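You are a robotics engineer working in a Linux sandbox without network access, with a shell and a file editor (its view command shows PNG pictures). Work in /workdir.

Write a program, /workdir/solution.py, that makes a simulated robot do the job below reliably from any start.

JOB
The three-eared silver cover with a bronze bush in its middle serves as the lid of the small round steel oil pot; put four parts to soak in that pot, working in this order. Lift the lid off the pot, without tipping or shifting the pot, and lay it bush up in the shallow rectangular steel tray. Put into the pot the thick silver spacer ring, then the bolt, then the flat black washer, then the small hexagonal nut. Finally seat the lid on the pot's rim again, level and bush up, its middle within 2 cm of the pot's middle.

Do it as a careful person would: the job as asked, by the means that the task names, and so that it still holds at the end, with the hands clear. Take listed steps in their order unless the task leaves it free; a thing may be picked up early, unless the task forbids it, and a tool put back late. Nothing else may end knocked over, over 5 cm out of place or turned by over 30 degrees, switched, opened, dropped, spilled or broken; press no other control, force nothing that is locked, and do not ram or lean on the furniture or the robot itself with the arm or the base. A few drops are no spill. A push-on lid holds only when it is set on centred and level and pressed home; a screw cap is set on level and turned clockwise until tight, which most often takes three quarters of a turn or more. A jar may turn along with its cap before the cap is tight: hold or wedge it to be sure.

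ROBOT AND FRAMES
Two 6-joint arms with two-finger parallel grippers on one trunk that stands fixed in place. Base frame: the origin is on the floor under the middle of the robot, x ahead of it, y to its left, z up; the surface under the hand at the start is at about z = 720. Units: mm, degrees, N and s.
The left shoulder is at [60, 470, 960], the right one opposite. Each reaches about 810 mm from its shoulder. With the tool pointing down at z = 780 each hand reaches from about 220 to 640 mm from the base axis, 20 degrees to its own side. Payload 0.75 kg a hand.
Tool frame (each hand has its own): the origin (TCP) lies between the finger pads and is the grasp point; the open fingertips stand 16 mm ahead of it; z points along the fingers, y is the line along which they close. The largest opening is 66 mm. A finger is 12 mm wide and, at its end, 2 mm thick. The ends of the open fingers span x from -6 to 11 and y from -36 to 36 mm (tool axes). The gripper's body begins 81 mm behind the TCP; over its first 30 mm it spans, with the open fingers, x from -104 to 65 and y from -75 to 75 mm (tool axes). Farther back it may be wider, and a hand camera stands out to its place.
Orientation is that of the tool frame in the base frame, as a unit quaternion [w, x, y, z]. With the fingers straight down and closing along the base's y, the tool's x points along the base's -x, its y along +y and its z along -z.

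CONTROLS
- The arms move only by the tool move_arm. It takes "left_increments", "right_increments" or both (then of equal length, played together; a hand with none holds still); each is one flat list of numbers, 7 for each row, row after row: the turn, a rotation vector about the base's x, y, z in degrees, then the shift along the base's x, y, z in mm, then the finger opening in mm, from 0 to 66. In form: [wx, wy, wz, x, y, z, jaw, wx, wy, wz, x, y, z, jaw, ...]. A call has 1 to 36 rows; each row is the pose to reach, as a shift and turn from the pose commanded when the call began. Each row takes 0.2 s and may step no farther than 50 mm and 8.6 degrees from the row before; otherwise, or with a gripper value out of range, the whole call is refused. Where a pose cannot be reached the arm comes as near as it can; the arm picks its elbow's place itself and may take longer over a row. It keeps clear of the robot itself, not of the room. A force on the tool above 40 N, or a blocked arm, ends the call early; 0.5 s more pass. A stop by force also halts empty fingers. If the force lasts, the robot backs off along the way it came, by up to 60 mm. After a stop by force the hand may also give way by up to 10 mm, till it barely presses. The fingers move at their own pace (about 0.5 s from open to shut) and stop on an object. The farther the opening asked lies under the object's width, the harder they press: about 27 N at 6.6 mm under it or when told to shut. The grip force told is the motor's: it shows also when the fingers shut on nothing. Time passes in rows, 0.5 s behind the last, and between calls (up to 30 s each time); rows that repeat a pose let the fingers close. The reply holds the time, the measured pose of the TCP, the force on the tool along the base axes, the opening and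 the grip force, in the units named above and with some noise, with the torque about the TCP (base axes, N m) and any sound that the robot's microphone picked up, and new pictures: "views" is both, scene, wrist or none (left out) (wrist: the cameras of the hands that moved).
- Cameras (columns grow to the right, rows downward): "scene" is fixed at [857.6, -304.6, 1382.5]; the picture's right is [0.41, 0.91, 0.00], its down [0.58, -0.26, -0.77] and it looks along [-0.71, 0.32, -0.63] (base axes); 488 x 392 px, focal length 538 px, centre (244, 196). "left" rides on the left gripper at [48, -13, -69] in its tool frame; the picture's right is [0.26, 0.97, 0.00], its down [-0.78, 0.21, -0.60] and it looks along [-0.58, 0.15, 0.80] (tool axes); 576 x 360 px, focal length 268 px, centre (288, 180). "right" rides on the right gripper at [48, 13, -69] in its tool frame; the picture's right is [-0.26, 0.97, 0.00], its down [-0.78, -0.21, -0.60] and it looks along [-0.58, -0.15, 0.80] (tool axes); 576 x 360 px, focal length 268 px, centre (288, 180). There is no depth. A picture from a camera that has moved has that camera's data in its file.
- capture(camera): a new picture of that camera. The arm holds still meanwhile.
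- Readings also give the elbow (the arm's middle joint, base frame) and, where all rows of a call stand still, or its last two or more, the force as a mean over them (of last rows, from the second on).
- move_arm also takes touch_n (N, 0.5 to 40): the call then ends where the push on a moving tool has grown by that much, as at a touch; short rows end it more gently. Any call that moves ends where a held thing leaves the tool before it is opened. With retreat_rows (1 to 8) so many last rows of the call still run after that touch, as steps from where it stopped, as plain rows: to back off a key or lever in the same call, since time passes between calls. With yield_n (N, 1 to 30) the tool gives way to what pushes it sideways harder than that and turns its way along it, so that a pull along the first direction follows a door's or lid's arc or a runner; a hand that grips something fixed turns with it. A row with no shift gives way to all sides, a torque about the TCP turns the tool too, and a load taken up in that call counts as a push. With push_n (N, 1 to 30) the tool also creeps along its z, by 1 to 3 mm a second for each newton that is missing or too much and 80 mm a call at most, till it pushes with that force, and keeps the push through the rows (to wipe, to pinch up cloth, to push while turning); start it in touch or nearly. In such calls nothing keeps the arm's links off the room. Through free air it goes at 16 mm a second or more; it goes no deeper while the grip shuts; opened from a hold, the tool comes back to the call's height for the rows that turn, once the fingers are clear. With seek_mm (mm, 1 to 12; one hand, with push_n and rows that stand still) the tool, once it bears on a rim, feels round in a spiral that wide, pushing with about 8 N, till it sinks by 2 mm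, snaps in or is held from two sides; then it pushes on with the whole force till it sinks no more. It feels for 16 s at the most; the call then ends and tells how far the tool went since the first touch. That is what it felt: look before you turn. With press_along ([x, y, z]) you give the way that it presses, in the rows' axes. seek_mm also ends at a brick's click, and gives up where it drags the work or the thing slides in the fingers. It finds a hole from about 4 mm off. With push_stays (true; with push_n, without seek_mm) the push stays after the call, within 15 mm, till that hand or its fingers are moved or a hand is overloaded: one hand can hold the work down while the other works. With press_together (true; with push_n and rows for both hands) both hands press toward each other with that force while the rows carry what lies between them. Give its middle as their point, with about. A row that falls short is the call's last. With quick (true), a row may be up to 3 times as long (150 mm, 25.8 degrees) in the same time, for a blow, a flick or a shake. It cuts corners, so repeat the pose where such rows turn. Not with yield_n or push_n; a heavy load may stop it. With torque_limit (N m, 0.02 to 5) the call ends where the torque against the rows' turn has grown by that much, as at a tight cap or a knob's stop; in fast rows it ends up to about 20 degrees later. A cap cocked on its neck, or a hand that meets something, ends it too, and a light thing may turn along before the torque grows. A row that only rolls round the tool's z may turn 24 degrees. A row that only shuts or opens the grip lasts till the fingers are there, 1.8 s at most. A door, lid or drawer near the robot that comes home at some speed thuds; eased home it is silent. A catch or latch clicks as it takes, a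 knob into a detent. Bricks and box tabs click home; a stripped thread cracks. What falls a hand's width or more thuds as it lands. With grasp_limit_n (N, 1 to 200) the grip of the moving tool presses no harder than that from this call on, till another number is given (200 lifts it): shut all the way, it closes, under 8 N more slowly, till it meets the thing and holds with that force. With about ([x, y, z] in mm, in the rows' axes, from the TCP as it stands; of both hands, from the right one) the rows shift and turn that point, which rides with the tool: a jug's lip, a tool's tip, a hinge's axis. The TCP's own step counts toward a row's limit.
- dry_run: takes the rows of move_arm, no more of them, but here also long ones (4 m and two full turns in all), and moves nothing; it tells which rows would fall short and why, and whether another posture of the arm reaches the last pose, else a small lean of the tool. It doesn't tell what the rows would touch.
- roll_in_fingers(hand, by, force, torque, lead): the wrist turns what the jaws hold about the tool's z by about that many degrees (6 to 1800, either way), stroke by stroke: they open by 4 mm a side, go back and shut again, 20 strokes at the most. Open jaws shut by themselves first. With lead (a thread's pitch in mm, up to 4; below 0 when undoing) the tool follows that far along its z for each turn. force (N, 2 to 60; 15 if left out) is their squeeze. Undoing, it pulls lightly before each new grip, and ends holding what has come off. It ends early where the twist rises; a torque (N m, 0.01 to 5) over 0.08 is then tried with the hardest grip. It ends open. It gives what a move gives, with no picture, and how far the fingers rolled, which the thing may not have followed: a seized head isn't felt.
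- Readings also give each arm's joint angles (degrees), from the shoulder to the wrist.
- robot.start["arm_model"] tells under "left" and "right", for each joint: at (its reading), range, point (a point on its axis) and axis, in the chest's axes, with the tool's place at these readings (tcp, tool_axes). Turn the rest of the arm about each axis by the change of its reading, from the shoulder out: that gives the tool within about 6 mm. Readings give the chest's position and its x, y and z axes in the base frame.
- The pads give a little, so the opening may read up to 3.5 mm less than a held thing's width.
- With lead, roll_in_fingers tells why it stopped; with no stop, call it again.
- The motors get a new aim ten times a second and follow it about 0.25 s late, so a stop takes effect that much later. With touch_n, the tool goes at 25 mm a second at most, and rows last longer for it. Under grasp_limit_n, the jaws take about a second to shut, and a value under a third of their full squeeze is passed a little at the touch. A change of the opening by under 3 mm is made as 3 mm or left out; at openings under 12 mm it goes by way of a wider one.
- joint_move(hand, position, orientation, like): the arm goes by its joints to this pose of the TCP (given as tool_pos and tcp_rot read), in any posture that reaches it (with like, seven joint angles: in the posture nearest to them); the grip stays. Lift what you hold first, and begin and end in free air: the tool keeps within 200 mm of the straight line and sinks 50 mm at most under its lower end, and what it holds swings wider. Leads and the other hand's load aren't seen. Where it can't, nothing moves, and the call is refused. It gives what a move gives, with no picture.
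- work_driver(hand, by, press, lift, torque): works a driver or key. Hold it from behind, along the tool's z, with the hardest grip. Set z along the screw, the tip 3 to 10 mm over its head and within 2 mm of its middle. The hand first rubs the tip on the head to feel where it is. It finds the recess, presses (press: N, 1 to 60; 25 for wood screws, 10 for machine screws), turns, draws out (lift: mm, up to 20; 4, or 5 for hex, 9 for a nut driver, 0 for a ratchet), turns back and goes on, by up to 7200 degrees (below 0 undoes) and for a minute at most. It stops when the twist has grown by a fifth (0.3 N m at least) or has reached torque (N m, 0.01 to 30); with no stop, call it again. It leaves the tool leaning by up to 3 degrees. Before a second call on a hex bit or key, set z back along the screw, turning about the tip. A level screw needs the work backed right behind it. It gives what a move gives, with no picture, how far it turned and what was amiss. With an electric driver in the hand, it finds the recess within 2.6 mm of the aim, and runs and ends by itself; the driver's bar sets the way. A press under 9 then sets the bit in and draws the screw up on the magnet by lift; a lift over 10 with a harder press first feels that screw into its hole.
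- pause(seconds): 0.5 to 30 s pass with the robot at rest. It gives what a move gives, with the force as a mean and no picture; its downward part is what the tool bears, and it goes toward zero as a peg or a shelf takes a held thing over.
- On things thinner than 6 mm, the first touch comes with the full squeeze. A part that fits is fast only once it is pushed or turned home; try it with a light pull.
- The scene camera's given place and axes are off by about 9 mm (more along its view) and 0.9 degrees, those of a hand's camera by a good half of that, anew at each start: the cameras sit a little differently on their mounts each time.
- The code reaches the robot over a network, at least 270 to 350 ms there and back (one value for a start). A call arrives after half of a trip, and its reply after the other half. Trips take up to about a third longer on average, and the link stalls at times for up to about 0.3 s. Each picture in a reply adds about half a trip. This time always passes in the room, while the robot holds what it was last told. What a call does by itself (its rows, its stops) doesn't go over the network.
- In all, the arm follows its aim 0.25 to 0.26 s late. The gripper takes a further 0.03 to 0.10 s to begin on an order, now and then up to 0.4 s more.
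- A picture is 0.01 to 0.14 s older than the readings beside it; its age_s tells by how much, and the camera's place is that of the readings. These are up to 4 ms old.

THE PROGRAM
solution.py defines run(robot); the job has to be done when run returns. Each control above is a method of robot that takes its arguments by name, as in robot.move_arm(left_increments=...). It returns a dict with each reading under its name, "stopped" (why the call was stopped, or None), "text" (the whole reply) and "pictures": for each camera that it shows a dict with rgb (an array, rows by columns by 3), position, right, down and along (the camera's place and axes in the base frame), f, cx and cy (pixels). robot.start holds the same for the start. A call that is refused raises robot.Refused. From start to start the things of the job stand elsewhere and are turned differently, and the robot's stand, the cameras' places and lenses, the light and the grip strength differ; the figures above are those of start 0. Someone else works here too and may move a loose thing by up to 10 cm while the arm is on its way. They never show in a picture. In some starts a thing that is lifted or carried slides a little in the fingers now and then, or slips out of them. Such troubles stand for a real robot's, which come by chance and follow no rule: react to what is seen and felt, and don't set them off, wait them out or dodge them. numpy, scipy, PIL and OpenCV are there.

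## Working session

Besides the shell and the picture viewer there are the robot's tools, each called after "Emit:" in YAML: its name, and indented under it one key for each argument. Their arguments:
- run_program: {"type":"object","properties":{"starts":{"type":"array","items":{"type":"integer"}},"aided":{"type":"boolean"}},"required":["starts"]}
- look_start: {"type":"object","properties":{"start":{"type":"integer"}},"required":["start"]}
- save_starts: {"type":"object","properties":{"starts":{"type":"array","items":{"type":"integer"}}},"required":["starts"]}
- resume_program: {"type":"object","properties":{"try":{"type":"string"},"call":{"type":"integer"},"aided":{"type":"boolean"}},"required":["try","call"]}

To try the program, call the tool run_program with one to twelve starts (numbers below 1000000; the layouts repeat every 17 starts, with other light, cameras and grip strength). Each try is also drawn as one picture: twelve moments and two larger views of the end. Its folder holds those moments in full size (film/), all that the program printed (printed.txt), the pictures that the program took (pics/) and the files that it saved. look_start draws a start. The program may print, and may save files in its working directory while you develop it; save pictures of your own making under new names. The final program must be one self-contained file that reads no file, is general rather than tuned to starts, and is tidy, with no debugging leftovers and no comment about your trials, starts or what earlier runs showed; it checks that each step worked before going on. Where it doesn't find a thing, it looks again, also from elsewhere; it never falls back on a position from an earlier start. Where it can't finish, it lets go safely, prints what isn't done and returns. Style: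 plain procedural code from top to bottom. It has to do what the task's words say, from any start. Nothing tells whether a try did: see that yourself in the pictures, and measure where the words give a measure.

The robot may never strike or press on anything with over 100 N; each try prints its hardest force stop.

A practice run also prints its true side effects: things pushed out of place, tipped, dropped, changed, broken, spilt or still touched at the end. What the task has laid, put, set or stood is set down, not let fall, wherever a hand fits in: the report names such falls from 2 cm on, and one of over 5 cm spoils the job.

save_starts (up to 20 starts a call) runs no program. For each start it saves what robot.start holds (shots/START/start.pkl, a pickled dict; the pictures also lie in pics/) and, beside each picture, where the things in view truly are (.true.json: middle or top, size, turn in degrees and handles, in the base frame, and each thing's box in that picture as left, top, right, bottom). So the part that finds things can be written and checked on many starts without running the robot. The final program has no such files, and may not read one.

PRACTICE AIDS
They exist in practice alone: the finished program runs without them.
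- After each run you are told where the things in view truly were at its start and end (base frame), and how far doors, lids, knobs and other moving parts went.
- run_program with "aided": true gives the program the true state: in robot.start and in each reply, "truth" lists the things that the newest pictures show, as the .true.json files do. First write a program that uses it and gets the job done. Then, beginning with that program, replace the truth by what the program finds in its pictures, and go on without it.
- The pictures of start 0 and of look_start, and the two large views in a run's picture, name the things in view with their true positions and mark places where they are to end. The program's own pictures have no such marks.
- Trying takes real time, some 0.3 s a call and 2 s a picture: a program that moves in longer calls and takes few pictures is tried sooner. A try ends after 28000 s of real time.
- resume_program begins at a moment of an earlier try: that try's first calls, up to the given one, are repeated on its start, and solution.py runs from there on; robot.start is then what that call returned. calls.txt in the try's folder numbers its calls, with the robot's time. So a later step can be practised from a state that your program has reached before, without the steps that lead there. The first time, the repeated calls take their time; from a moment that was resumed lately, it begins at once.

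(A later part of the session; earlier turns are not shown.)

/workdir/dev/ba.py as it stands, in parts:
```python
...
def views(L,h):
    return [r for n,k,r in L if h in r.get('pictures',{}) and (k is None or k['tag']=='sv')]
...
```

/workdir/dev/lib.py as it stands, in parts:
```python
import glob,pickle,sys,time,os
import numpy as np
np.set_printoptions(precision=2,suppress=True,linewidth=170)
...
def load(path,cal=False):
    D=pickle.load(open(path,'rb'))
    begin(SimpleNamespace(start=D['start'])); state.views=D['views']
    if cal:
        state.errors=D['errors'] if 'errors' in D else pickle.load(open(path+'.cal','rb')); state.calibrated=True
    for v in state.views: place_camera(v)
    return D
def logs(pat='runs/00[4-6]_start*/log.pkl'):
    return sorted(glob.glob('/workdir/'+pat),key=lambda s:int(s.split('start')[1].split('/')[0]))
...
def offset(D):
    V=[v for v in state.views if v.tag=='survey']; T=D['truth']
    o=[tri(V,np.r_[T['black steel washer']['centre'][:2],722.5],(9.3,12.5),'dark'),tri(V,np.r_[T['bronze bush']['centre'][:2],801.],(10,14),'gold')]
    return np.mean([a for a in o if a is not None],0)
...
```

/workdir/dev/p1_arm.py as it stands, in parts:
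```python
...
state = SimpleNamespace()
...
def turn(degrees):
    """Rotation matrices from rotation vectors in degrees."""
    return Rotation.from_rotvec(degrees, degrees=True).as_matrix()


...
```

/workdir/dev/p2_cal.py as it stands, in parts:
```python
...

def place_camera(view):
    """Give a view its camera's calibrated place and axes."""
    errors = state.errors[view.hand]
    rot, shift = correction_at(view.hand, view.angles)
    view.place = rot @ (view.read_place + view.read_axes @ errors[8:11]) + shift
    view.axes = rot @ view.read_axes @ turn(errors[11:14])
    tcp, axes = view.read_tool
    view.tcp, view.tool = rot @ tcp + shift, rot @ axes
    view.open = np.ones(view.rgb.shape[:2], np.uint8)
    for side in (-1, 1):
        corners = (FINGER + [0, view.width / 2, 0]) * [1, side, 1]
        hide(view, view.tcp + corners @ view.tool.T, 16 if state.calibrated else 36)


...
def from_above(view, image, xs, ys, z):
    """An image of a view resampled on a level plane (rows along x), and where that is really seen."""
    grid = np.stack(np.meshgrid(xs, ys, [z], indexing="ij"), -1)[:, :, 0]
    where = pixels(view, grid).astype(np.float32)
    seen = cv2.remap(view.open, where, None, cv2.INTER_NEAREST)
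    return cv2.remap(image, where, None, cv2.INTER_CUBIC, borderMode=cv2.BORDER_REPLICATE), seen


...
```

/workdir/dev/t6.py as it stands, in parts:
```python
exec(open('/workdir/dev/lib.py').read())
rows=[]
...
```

View /workdir/m.png

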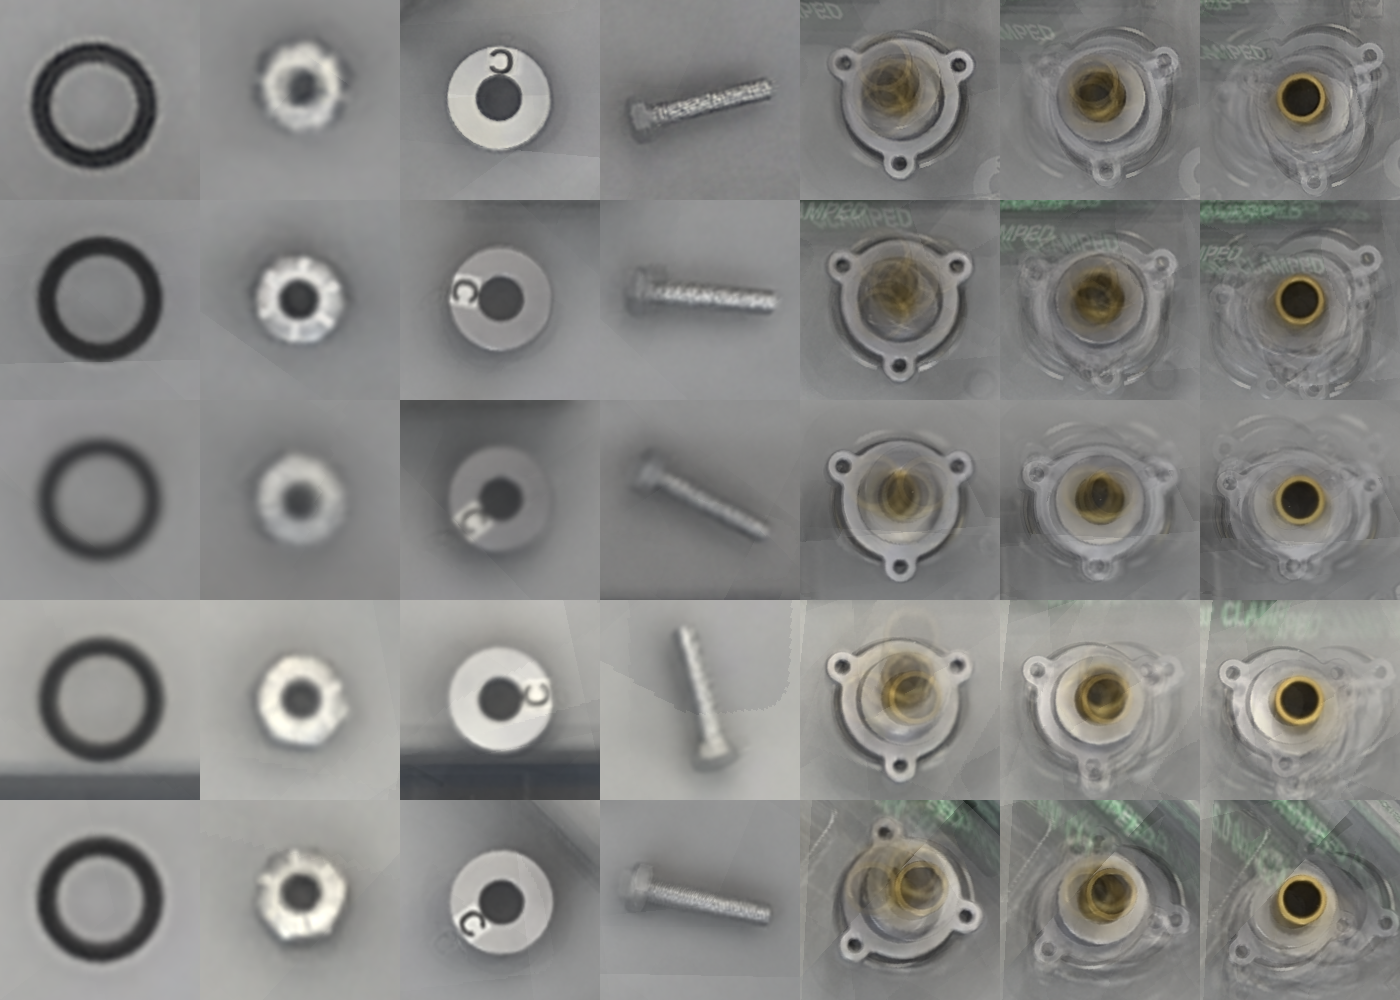

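```bash
cd /workdir
sed -i 's/^import numpy as np$/import numpy as np\nfrom scipy.fft import fft2, ifft2, next_fast_len/' dev/p1_arm.py
cat > dev/p3_see.py <<'E'


# ------------------------------------------------------------ finding things
#
# Pictures are laid over each other on a level plane. Edges that truly lie at that height
# add up and are compared with a thing's outlines. An outline is a signed distance function
# of points in the plane, written as complex numbers x + iy.

def disc(radius):
    return lambda p: abs(p) - radius


def hexagon(across):
    return lambda p: np.max([(p * np.exp(1j * np.pi * k / 3)).imag for k in range(6)], 0) - across / 2


def box(length, width, middle=0.0):
    return lambda p: np.maximum(abs((p - middle).real) - length / 2, abs((p - middle).imag) - width / 2)


def bolt_shape(p):
    return np.minimum(box(56, 9)(p), box(7, 17, -25.5)(p))


def kind(height, reach, marks, turns=(0,), grain=1.0):
    return SimpleNamespace(height=height, reach=reach, marks=marks, turns=np.array(turns, float), grain=grain)


# marks: "dark" and "bright" tell which way the inside differs, "edge" is either, "plain" has no edges
KINDS = {
    "lid": kind(31, 18, [("dark", disc(10.5)), ("edge", disc(14)), ("gold", disc(12.2))]),
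    "pot": kind(50, 44, [("edge", disc(39))]),
    "tray": kind(25, 145, [("edge", box(168, 4, 103j)), ("edge", box(168, 4, -103j)),
                           ("edge", box(4, 208, 83)), ("edge", box(4, 208, -83))], range(0, 180, 3), 2.0),
    "spacer": kind(16, 25, [("dark", disc(9)), ("edge", disc(21)), ("plain", disc(15))]),
    "bolt": kind(6, 48, [("edge", bolt_shape), ("bright", box(48, 7, 4)),
                         ("plain", lambda p: bolt_shape(p) - 13)], range(0, 360, 8)),
    "washer": kind(2.5, 20, [("bright", disc(9.3)), ("dark", disc(12.5)), ("plain", disc(4))]),
    "nut": kind(8, 22, [("dark", disc(4.2)), ("edge", hexagon(16)), ("plain", disc(17))], range(0, 60, 10)),
}


def layer(views, xs, ys, z):
    """What the views agree on at height z: signed edges, unsigned edges, edge strength, goldness."""
    total, weights = np.zeros((4, len(xs), len(ys)), np.complex64), np.zeros((len(xs), len(ys)), np.float32)
    for view in views:
        top, seen = from_above(view, view.shade, xs, ys, z)
        if not seen.any():
            continue
        grey = np.ascontiguousarray(top[..., 0])
        slope = (cv2.Scharr(grey, -1, 0, 1) + 1j * cv2.Scharr(grey, -1, 1, 0)) / 32
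        signed = slope / np.hypot(abs(slope), 0.03)
        above = view.place[2] - z
        square = (xs[:, None] - view.place[0]) ** 2 + (ys - view.place[1]) ** 2 + above ** 2
        weight = (seen * (250 * max(above, 0) / square) ** 2).astype(np.float32)
        total += weight * np.array([signed, signed ** 2, abs(signed) ** 2, top[..., 1]])
        weights += weight
    return total / (weights + 0.02), weights


def stencil(mark, outline, points):
    """The layer channel that shows a mark, and the weights that measure it."""
    distance = outline(points)
    band = np.exp(-(distance / abs(points[0, 1] - points[0, 0])) ** 2)
    normal = np.gradient(distance, axis=0) + 1j * np.gradient(distance, axis=1)
    normal /= abs(normal) + 1e-9
    channel, pattern = {"dark": (0, normal), "bright": (0, -normal), "edge": (1, normal ** 2),
                        "plain": (2, 1), "gold": (3, 1)}[mark]
    return channel, (band * pattern / band.sum()).astype(np.complex64)


def likeness(name, views, xs, ys, base, turns):
    """For each place of a grid: how much it looks like the thing standing at height base, and its best turn."""
    model = KINDS[name]
    count = int(model.reach / model.grain)
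    ticks = np.arange(-count, count + 1) * model.grain
    wide = [axis[0] + np.arange(-count, len(axis) + count) * model.grain for axis in (xs, ys)]
    size = [next_fast_len(len(axis)) for axis in wide]
    spectra = fft2(layer(views, *wide, base + model.height)[0], size)
    best, best_turn = np.zeros((len(xs), len(ys))), np.zeros((len(xs), len(ys)))
    for yaw in turns:
        points = (ticks[:, None] + 1j * ticks) * np.exp(-1j * np.radians(yaw))
        score = 1.0
        for mark, outline in model.marks:
            channel, weights = stencil(mark, outline, points)
            answer = ifft2(spectra[channel] * fft2(weights, size).conj()).real[:len(xs), :len(ys)]
            score = score * np.clip(1 - answer if mark == "plain" else answer, 0, 1)
        best_turn[score > best] = yaw
        best = np.maximum(best, score)
    return best ** (1 / len(model.marks)), best_turn
E
python3 - <<'E'
s=open('/workdir/dev/p1_arm.py').read()
s=s.replace("""    place_camera(view)
    state.views.append(view)""","""    view.shade = shades(view.rgb)
    place_camera(view)
    state.views.append(view)""")
open('/workdir/dev/p1_arm.py','w').write(s)
s=open('/workdir/dev/p2_cal.py').read()
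s=s.replace('''def place_camera(view):''','''def shades(rgb):
    """Log brightness and goldness of a picture, with the camera's colour cast taken out."""
    light = np.log(cv2.GaussianBlur(rgb.astype(np.float32), (0, 0), 0.6) + 20)
    light -= np.median(light[:120], (0, 1))
    red, green, blue = light.transpose(2, 0, 1)
    return np.dstack([light.mean(2), np.clip(2.5 * (np.minimum(red, green + 0.1) - blue), 0, 1)])


def place_camera(view):''')
open('/workdir/dev/p2_cal.py','w').write(s)
s=open('/workdir/dev/lib.py').read()
s=s.replace("    for v in state.views: place_camera(v)\n","    for v in state.views: v.shade=shades(v.rgb); place_camera(v)\n")
s+='''
NAMES={'lid':'bearing end cover','pot':'assembly oil pot','tray':'steel drip tray','spacer':'steel spacer','bolt':'bolt','washer':'black steel washer','nut':'nut'}
def pmap(job,items):
    from multiprocessing import Pool
    cv2.setNumThreads(1)
    with Pool(2) as p:
        for s in p.imap(job,items): print(s,flush=True)
'''
s="import os\nos.environ['OMP_NUM_THREADS']=os.environ['OPENBLAS_NUM_THREADS']='1'\n"+s
open('/workdir/dev/lib.py','w').write(s)
E
cat > dev/t7.py <<'E'
exec(open('/workdir/dev/lib.py').read())
def job(f):
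    D=load(f,True); V=[v for v in state.views if v.tag=='survey']; T=D['truth']; o=offset(D); s=f[18:-8]
    for n in sys.argv[1:]:
        t=time.time(); g=KINDS[n].grain
        xs,ys=np.arange(190.,720,g),np.arange(-480.,480,g)
        S,Y=likeness(n,V,xs,ys,720+o[2]+(50 if n=='lid' else 0),KINDS[n].turns)
        c=T[NAMES[n]]['centre']+o; near=np.hypot(xs[:,None]-c[0],ys-c[1])<(40 if n in('tray','bolt') else 12)
        i,j=np.unravel_index((S*near).argmax(),S.shape); a,b=np.unravel_index((S*~near).argmax(),S.shape)
        per={'bolt':360,'tray':180,'nut':60}.get(n,1)
        s+=' | %s %.2f/%.2f (%d,%d) d%.0f,%.0f'%(n[:3],S[i,j],S[a,b],xs[a],ys[b],xs[i]-c[0],ys[j]-c[1])
        if per>1: s+=' y%.0f'%((Y[i,j]-T[NAMES[n]]['yaw']+per/2)%per-per/2)
    return s+' %.0fs'%(time.time()-t)
pmap(job,logs())
E
time python3 dev/t7.py lid spacer washer nut; time python3 dev/t7.py tray bolt
```

```text
start0 | lid 0.73/0.35 (472,472) d2,-1 | spa 0.78/0.43 (521,445) d1,0 | was 0.86/0.30 (476,240) d-1,1 | nut 0.70/0.35 (607,-262) d3,-1 y23 2s
start1 | lid 0.72/0.26 (559,123) d1,1 | spa 0.77/0.41 (513,411) d1,-0 | was 0.86/0.31 (470,286) d1,-0 | nut 0.73/0.39 (228,429) d-0,-0 y0 1s
start2 | lid 0.74/0.28 (430,448) d1,0 | spa 0.76/0.38 (465,411) d-0,0 | was 0.89/0.27 (425,471) d-0,0 | nut 0.75/0.41 (535,-320) d-0,0 y29 1s
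start3 | lid 0.76/0.25 (277,294) d0,0 | spa 0.76/0.40 (526,450) d0,0 | was 0.85/0.30 (480,247) d0,0 | nut 0.73/0.40 (539,-327) d-1,0 y28 1s
start4 | lid 0.80/0.25 (479,442) d0,-0 | spa 0.78/0.39 (530,397) d0,-0 | was 0.84/0.28 (204,439) d0,-0 | nut 0.75/0.40 (537,-377) d-1,-0 y25 1s
start5 | lid 0.77/0.33 (472,473) d0,-0 | spa 0.80/0.45 (518,439) d0,-0 | was 0.86/0.30 (228,354) d0,1 | nut 0.74/0.43 (583,-376) d0,-0 y-29 1s
start6 | lid 0.76/0.23 (472,425) d-0,-0 | spa 0.76/0.42 (519,467) d-0,-0 | was 0.88/0.31 (225,324) d-0,-0 | nut 0.73/0.39 (620,-309) d1,-0 y1 2s
start7 | lid 0.73/0.26 (412,446) d1,-1 | spa 0.77/0.39 (445,407) d1,0 | was 0.87/0.30 (404,283) d-0,0 | nut 0.76/0.48 (536,-325) d-0,0 y-29 1s
start8 | lid 0.74/0.29 (222,294) d0,-1 | spa 0.79/0.40 (460,458) d-1,0 | was 0.84/0.34 (190,386) d0,0 | nut 0.78/0.40 (535,-275) d0,0 y29 1s
start9 | lid 0.79/0.22 (207,272) d1,-1 | spa 0.77/0.43 (523,425) d1,-1 | was 0.85/0.30 (483,219) d-0,0 | nut 0.77/0.43 (537,-328) d1,0 y-29 1s
start10 | lid 0.78/0.20 (650,173) d-1,1 | spa 0.83/0.41 (598,464) d0,-0 | was 0.87/0.33 (685,-375) d-1,-0 | nut 0.72/0.40 (674,-271) d-1,-0 y0 1s
start11 | lid 0.78/0.22 (611,116) d-0,-1 | spa 0.79/0.41 (626,355) d-0,-0 | was 0.85/0.33 (283,374) d-0,1 | nut 0.75/0.41 (636,-327) d-0,-0 y-25 1s
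start12 | lid 0.74/0.25 (291,314) d-0,0 | spa 0.78/0.44 (516,440) d2,1 | was 0.85/0.35 (256,318) d2,-1 | nut 0.71/0.38 (662,237) d1,0 y-26 1s
start13 | lid 0.77/0.20 (513,281) d1,-1 | spa 0.80/0.28 (576,-216) d-1,-1 | was 0.89/0.28 (269,476) d-0,0 | nut 0.69/0.40 (402,-404) d2,0 y1 1s
start14 | lid 0.80/0.20 (511,298) d-0,1 | spa 0.77/0.44 (566,474) d1,1 | was 0.89/0.28 (527,267) d-0,-0 | nut 0.68/0.41 (589,-370) d-1,-1 y-29 1s
start15 | lid 0.72/0.21 (428,444) d-0,-0 | spa 0.77/0.39 (467,406) d-0,-0 | was 0.85/0.31 (424,283) d-0,-0 | nut 0.69/0.38 (442,386) d-0,-0 y-27 1s
start16 | lid 0.77/0.25 (546,-8) d0,0 | spa 0.74/0.30 (450,-415) d1,0 | was 0.89/0.31 (249,477) d0,0 | nut 0.73/0.35 (533,-113) d0,-1 y27 1s
start0 | tra 0.62/0.28 (554,462) d4,-1 y-1 | bol 0.50/0.47 (332,323) d-0,-7 y-180 3s
start1 | tra 0.58/0.33 (544,342) d-0,1 y1 | bol 0.59/0.56 (320,308) d3,-0 y0 3s
start2 | tra 0.62/0.31 (498,340) d-0,-1 y0 | bol 0.48/0.56 (365,255) d3,-1 y-1 3s
start3 | tra 0.52/0.29 (556,304) d-1,-1 y0 | bol 0.50/0.62 (254,297) d1,-3 y-1 3s
start4 | tra 0.53/0.27 (558,254) d-1,-0 y1 | bol 0.47/0.52 (312,251) d-2,-1 y-177 3s
start5 | tra 0.64/0.34 (552,292) d0,-0 y0 | bol 0.47/0.46 (313,162) d-1,-2 y-3 3s
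start6 | tra 0.51/0.34 (552,314) d1,-1 y-1 | bol 0.54/0.52 (324,405) d1,-1 y0 3s
start7 | tra 0.59/0.31 (480,340) d-1,1 y0 | bol 0.54/0.50 (308,289) d-1,-4 y-1 3s
start8 | tra 0.64/0.29 (494,392) d1,0 y0 | bol 0.53/0.64 (354,304) d-3,-1 y0 3s
start9 | tra 0.53/0.29 (558,440) d2,-1 y1 | bol 0.57/0.53 (225,202) d1,1 y-179 3s
start10 | tra 0.58/0.32 (628,390) d0,-0 y1 | bol 0.53/0.53 (472,335) d1,-1 y4 3s
start11 | tra 0.54/0.38 (652,288) d2,-0 y-1 | bol 0.53/0.47 (462,345) d1,-1 y5 3s
start12 | tra 0.61/0.31 (548,460) d-2,-1 y1 | bol 0.47/0.51 (387,171) d6,-5 y-177 3s
start13 | tra 0.58/0.15 (524,214) d3,0 y-2 | bol 0.60/0.60 (602,294) d-0,-1 y-2 3s
start14 | tra 0.60/0.33 (596,320) d-1,1 y1 | bol 0.56/0.53 (453,121) d4,-1 y-3 3s
start15 | tra 0.63/0.29 (498,336) d1,-1 y1 | bol 0.38/0.46 (444,156) d-2,-2 y-180 3s
start16 | tra 0.54/0.22 (588,216) d0,1 y-1 | bol 0.49/0.60 (609,330) d1,-1 y3 3s
real	0m51.758s
user	1m25.349s
sys	0m12.085s

real	0m46.373s
user	1m21.672s
sys	0m5.088s
```

```bash
cd /workdir && cat > dev/t8.py <<'E'
exec(open('/workdir/dev/lib.py').read())
acc={};tiles=[]
for f in logs():
    D=load(f,True); V=[v for v in state.views if v.tag=='survey']; T=D['truth']; o=offset(D)
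    c=T['bolt']['centre']+o; yaw=T['bolt']['yaw']; a=np.arange(-50,50.1,1.)
    M=cv2.getRotationMatrix2D((50,50),-yaw,1)
    H=[v for v in state.views if v.tag=='bolt']
    for z in (4,8):
      for key,W in (('s',V),('h',H)):
        L,_=layer(W,c[0]+a,c[1]+a,720+o[2]+z)
        L[0]*=np.exp(-1j*np.radians(yaw)); L[1]*=np.exp(-2j*np.radians(yaw))
        ims=[L[0].imag,L[0].real,-L[1].real,L[2].real]
        acc.setdefault((z,key),[]).append([cv2.warpAffine(np.ascontiguousarray(i),M,(101,101)) for i in ims])
    b=np.arange(-50,50,.4); t,_=from_above(H[0],H[0].rgb,c[0]+b,c[1]+b,727+o[2])
    tiles.append(cv2.warpAffine(t,cv2.getRotationMatrix2D((125,125),-yaw,1),(250,250))[25:225,75:175])
top=np.hstack([cv2.resize(i[10:91,30:71],None,fx=2.5,fy=4,interpolation=cv2.INTER_NEAREST)[:, :100] for k in acc for i in np.mean(acc[k],0)])
top=np.dstack([(128+127*top).clip(0,255)]*3).astype(np.uint8)
cv2.imwrite('m.png',np.vstack([top,cv2.resize(np.hstack(tiles[:8]),None,fx=2,fy=2),cv2.resize(np.hstack(tiles[8:16]),None,fx=2,fy=2)])[...,::-1])
m=np.mean(acc[(8,'s')],0)
print('across',np.arange(-12,13)); 
for k in (0,2,3): print(m[k][45:70,38:63].mean(0))
print('along'); 
for k in (1,2,3): print(m[k][14:88,47:54].mean(1))
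E
python3 dev/t8.py
```

```text
across [-12 -11 -10  -9  -8  -7  -6  -5  -4  -3  -2  -1   0   1   2   3   4   5   6   7   8   9  10  11  12]
[-0.43 -0.45 -0.46 -0.45 -0.43 -0.42 -0.38 -0.27  0.01  0.48  0.66  0.57  0.23 -0.29 -0.66 -0.74 -0.53 -0.11  0.24  0.38  0.44  0.5   0.53  0.54  0.52]
[0.21 0.23 0.23 0.23 0.23 0.26 0.36 0.48 0.47 0.48 0.55 0.55 0.51 0.55 0.67 0.68 0.54 0.45 0.42 0.35 0.27 0.28 0.31 0.31 0.29]
[0.26 0.28 0.29 0.3  0.31 0.36 0.48 0.62 0.66 0.73 0.82 0.84 0.82 0.84 0.87 0.85 0.72 0.61 0.54 0.45 0.36 0.36 0.37 0.36 0.34]
along
[-0.38 -0.39 -0.39 -0.36 -0.36 -0.37 -0.26 -0.04  0.22  0.32  0.28  0.17  0.07 -0.05 -0.1  -0.11 -0.08 -0.04  0.01  0.07  0.11  0.11  0.09  0.05  0.    0.02  0.04  0.02
  0.02  0.04  0.02  0.01  0.01  0.01  0.01  0.03  0.02 -0.02 -0.05 -0.04 -0.01  0.01  0.    0.02  0.01  0.    0.02 -0.   -0.01  0.   -0.01 -0.01  0.01  0.01  0.   -0.01
 -0.01  0.02  0.03  0.01 -0.01 -0.03 -0.04 -0.1  -0.19 -0.15 -0.01  0.13  0.18  0.2   0.27  0.3   0.29  0.22]
[-0.15 -0.16 -0.18 -0.2  -0.26 -0.34 -0.38 -0.36 -0.29 -0.26 -0.22 -0.2  -0.14 -0.09  0.    0.11  0.23  0.31  0.38  0.45  0.48  0.5   0.52  0.54  0.55  0.54  0.57  0.59
  0.58  0.57  0.59  0.59  0.6   0.58  0.58  0.59  0.58  0.58  0.59  0.56  0.54  0.54  0.57  0.58  0.58  0.57  0.54  0.56  0.56  0.56  0.57  0.57  0.57  0.58  0.58  0.55
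  0.56  0.55  0.55  0.55  0.55  0.53  0.5   0.39  0.15 -0.1  -0.2  -0.16 -0.13 -0.11 -0.12 -0.11 -0.11 -0.08]
[0.23 0.26 0.29 0.33 0.41 0.51 0.57 0.57 0.54 0.56 0.57 0.58 0.58 0.61 0.65 0.7  0.73 0.77 0.8  0.81 0.82 0.83 0.83 0.83 0.82 0.82 0.83 0.82 0.83 0.83 0.83 0.83 0.83
 0.83 0.83 0.82 0.83 0.83 0.82 0.83 0.82 0.82 0.83 0.83 0.83 0.83 0.82 0.82 0.83 0.82 0.83 0.83 0.83 0.83 0.82 0.82 0.82 0.82 0.82 0.82 0.82 0.83 0.83 0.83 0.82 0.76
 0.6  0.42 0.29 0.23 0.22 0.19 0.19 0.15]
```

View /workdir/m.png

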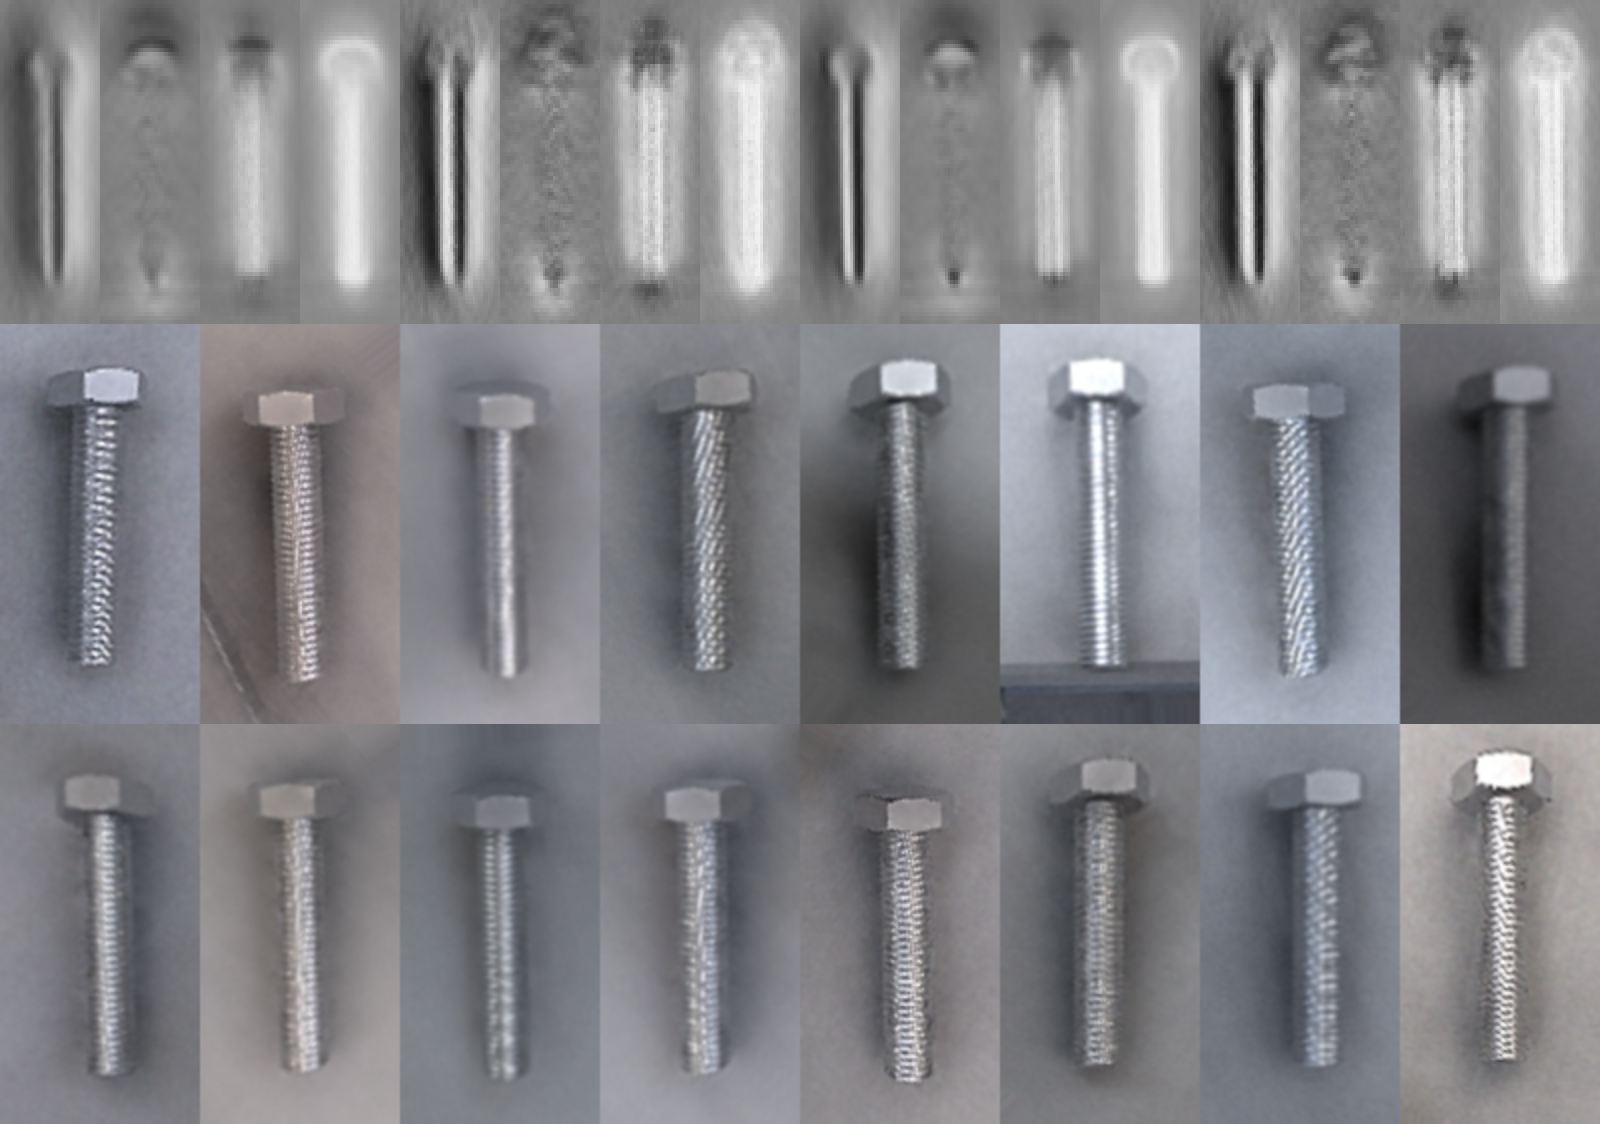

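```bash
cd /workdir && python3 - <<'E'
s=open('/workdir/dev/p3_see.py').read()
s=s.replace('''    return np.minimum(box(56, 9)(p), box(7, 17, -25.5)(p))''','''    return np.minimum(box(60, 12)(p), box(10, 21, -26)(p))''')
s=s.replace('''kind(6, 48, [("edge", bolt_shape), ("bright", box(48, 7, 4)),
                         ("plain", lambda p: bolt_shape(p) - 13)], range(0, 360, 8))''','''kind(8, 44, [("busy", bolt_shape), ("bright", box(52, 5, 3)),
                         ("dark", lambda p: bolt_shape(p) - 3)], range(0, 360, 6))''')
s=s.replace('''    channel, pattern = {"dark"''','''    if mark == "busy":
        inside, outside = (distance < 0) & (distance > -5), (distance > 0) & (distance < 5)
        return 2, (1.5 * (inside / inside.sum() - outside / outside.sum())).astype(np.complex64)
    channel, pattern = {"dark"''')
open('/workdir/dev/p3_see.py','w').write(s)
E
time python3 dev/t7.py bolt
```

```text
start0 | bol 0.51/0.35 (353,324) d-2,1 y-2 4s
start1 | bol 0.52/0.36 (578,-392) d2,-0 y2 4s
start2 | bol 0.52/0.31 (416,305) d1,0 y3 4s
start3 | bol 0.51/0.41 (257,299) d1,-1 y-1 4s
start4 | bol 0.52/0.31 (263,220) d0,-0 y-1 4s
start5 | bol 0.48/0.33 (580,-405) d-2,-0 y1 4s
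start6 | bol 0.52/0.34 (356,396) d-0,-1 y0 4s
start7 | bol 0.52/0.30 (395,303) d1,-1 y-1 4s
start8 | bol 0.58/0.47 (310,304) d-2,-2 y0 4s
start9 | bol 0.55/0.32 (199,125) d-1,-1 y-1 4s
start10 | bol 0.52/0.33 (509,208) d0,-0 y0 4s
start11 | bol 0.50/0.35 (430,366) d-0,-1 y5 4s
start12 | bol 0.50/0.34 (586,-406) d1,0 y-1 4s
start13 | bol 0.56/0.40 (667,196) d-0,0 y0 4s
start14 | bol 0.50/0.31 (587,-404) d3,1 y3 4s
start15 | bol 0.53/0.31 (415,302) d-0,-0 y2 4s
start16 | bol 0.53/0.36 (705,169) d1,-1 y1 4s
real	0m37.499s
user	1m5.266s
sys	0m4.872s
```

```bash
cd /workdir && cat > dev/t9.py <<'E'
exec(open('/workdir/dev/lib.py').read())
rows=[]
for f in [logs()[i] for i in map(int,sys.argv[1:])]:
    D=load(f,True); V=[v for v in state.views if v.tag=='survey']; o=offset(D)
    xs,ys=np.arange(200.,720,2),np.arange(-480.,420,2); t=time.time()
    hs=np.r_[np.arange(0,100,5),np.arange(100,260,10)]
    L=[layer(V,xs,ys,720+o[2]+h) for h in hs]; print(time.time()-t)
    A=np.array([abs(l[0]) for l,w in L]); Wt=np.array([w for l,w in L]); row=[]
    for S,th in ((A,.6),(A,.75),(np.array([abs(l[1]) for l,w in L]),.6)):
        best=hs[S.argmax(0)]; 
        im=cv2.applyColorMap((np.minimum(best,160)*255/160).astype(np.uint8),cv2.COLORMAP_TURBO)*(S.max(0)>th)[...,None]
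        row.append(im[::-1,::-1])
    rows.append(np.hstack(row))
cv2.imwrite('m.png',np.vstack(rows).astype(np.uint8))
E
python3 dev/t9.py 1 2 12 16
```

```text
9.422251224517822
6.66103458404541
6.4239184856414795
6.435091018676758
```

View /workdir/m.png

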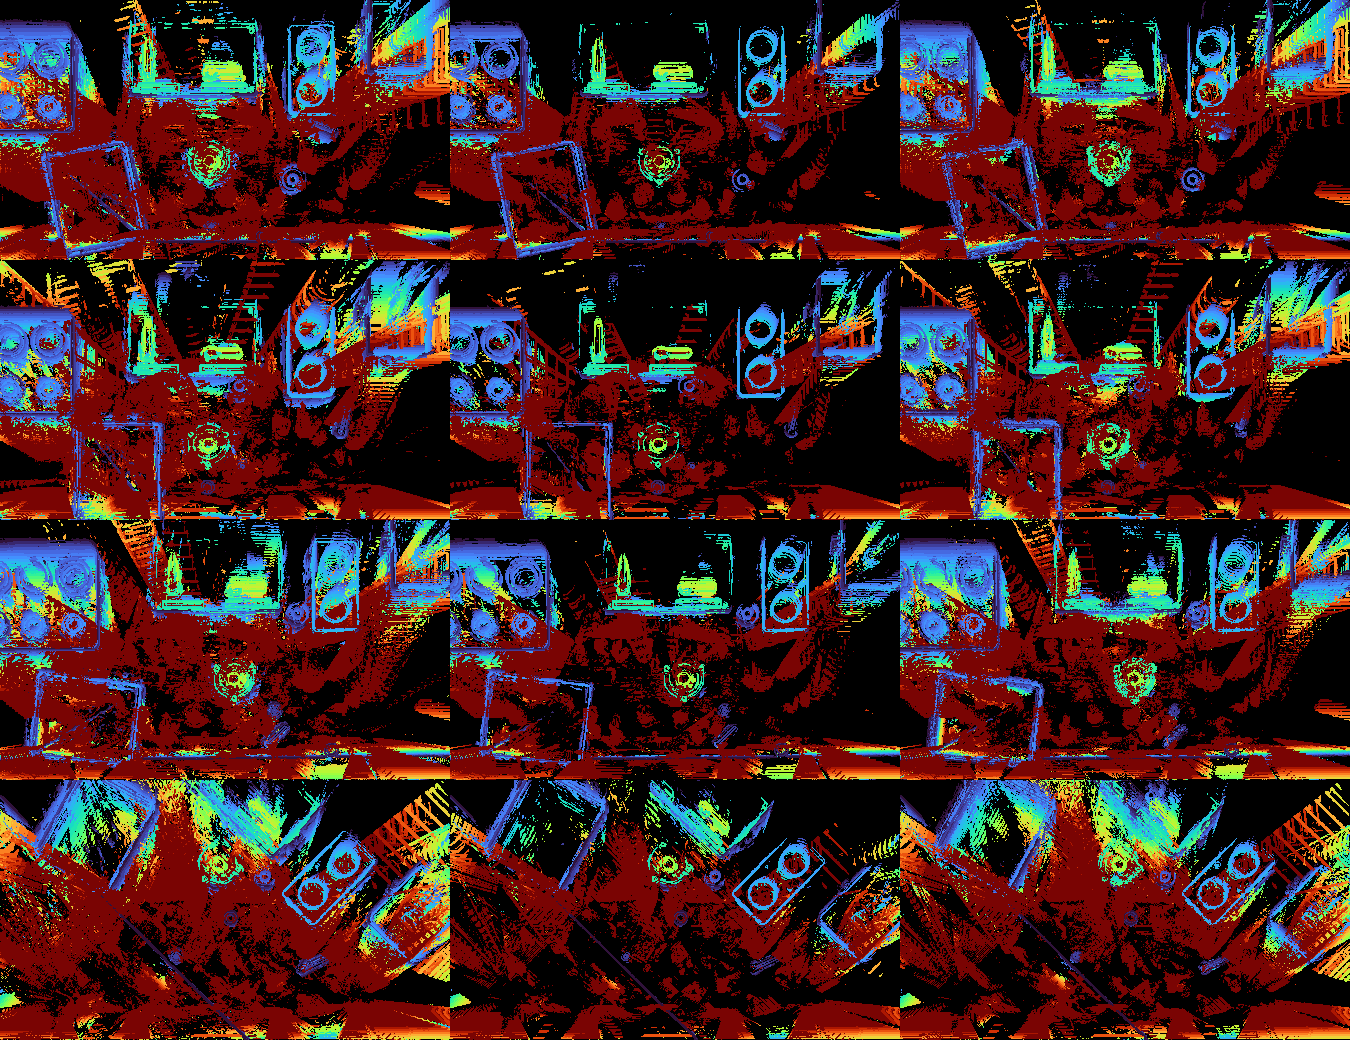

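```bash
cd /workdir && cat > dev/t9.py <<'E'
exec(open('/workdir/dev/lib.py').read())
def agree(V,xs,ys,z):
    tot=0;sq=0;n=0
    for v in V:
        top,seen=from_above(v,v.shade,xs,ys,z); g=np.ascontiguousarray(top[...,0])
        sl=(cv2.Scharr(g,-1,0,1)+1j*cv2.Scharr(g,-1,1,0))/32
        s=sl/np.hypot(abs(sl),.04)*seen
        tot=tot+s;sq=sq+abs(s)**2;n=n+seen.astype(int)
    return (abs(tot)**2-sq)/np.maximum(n*(n-1),20),n
rows=[]
for f in [logs()[i] for i in map(int,sys.argv[1:])]:
    D=load(f,True); V=[v for v in state.views if v.tag=='survey']; o=offset(D)
    xs,ys=np.arange(200.,720,2),np.arange(-480.,420,2); t=time.time()
    hs=np.r_[np.arange(0,100,4),np.arange(100,200,6)]
    L=[agree(V,xs,ys,720+o[2]+h) for h in hs]; print(time.time()-t)
    A=np.array([l for l,w in L]); row=[]
    for S,th in ((A,.25),(A,.35),(A,.5)):
        best=hs[S.argmax(0)]; 
        im=cv2.applyColorMap((np.minimum(best,160)*255/160).astype(np.uint8),cv2.COLORMAP_TURBO)*(S.max(0)>th)[...,None]
        row.append(im[::-1,::-1])
    rows.append(np.hstack(row))
cv2.imwrite('m.png',np.vstack(rows).astype(np.uint8))
E
python3 dev/t9.py 1 2 12 16
```

```text
7.639773607254028
6.666732549667358
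6.2200233936309814
6.0549540519714355
```

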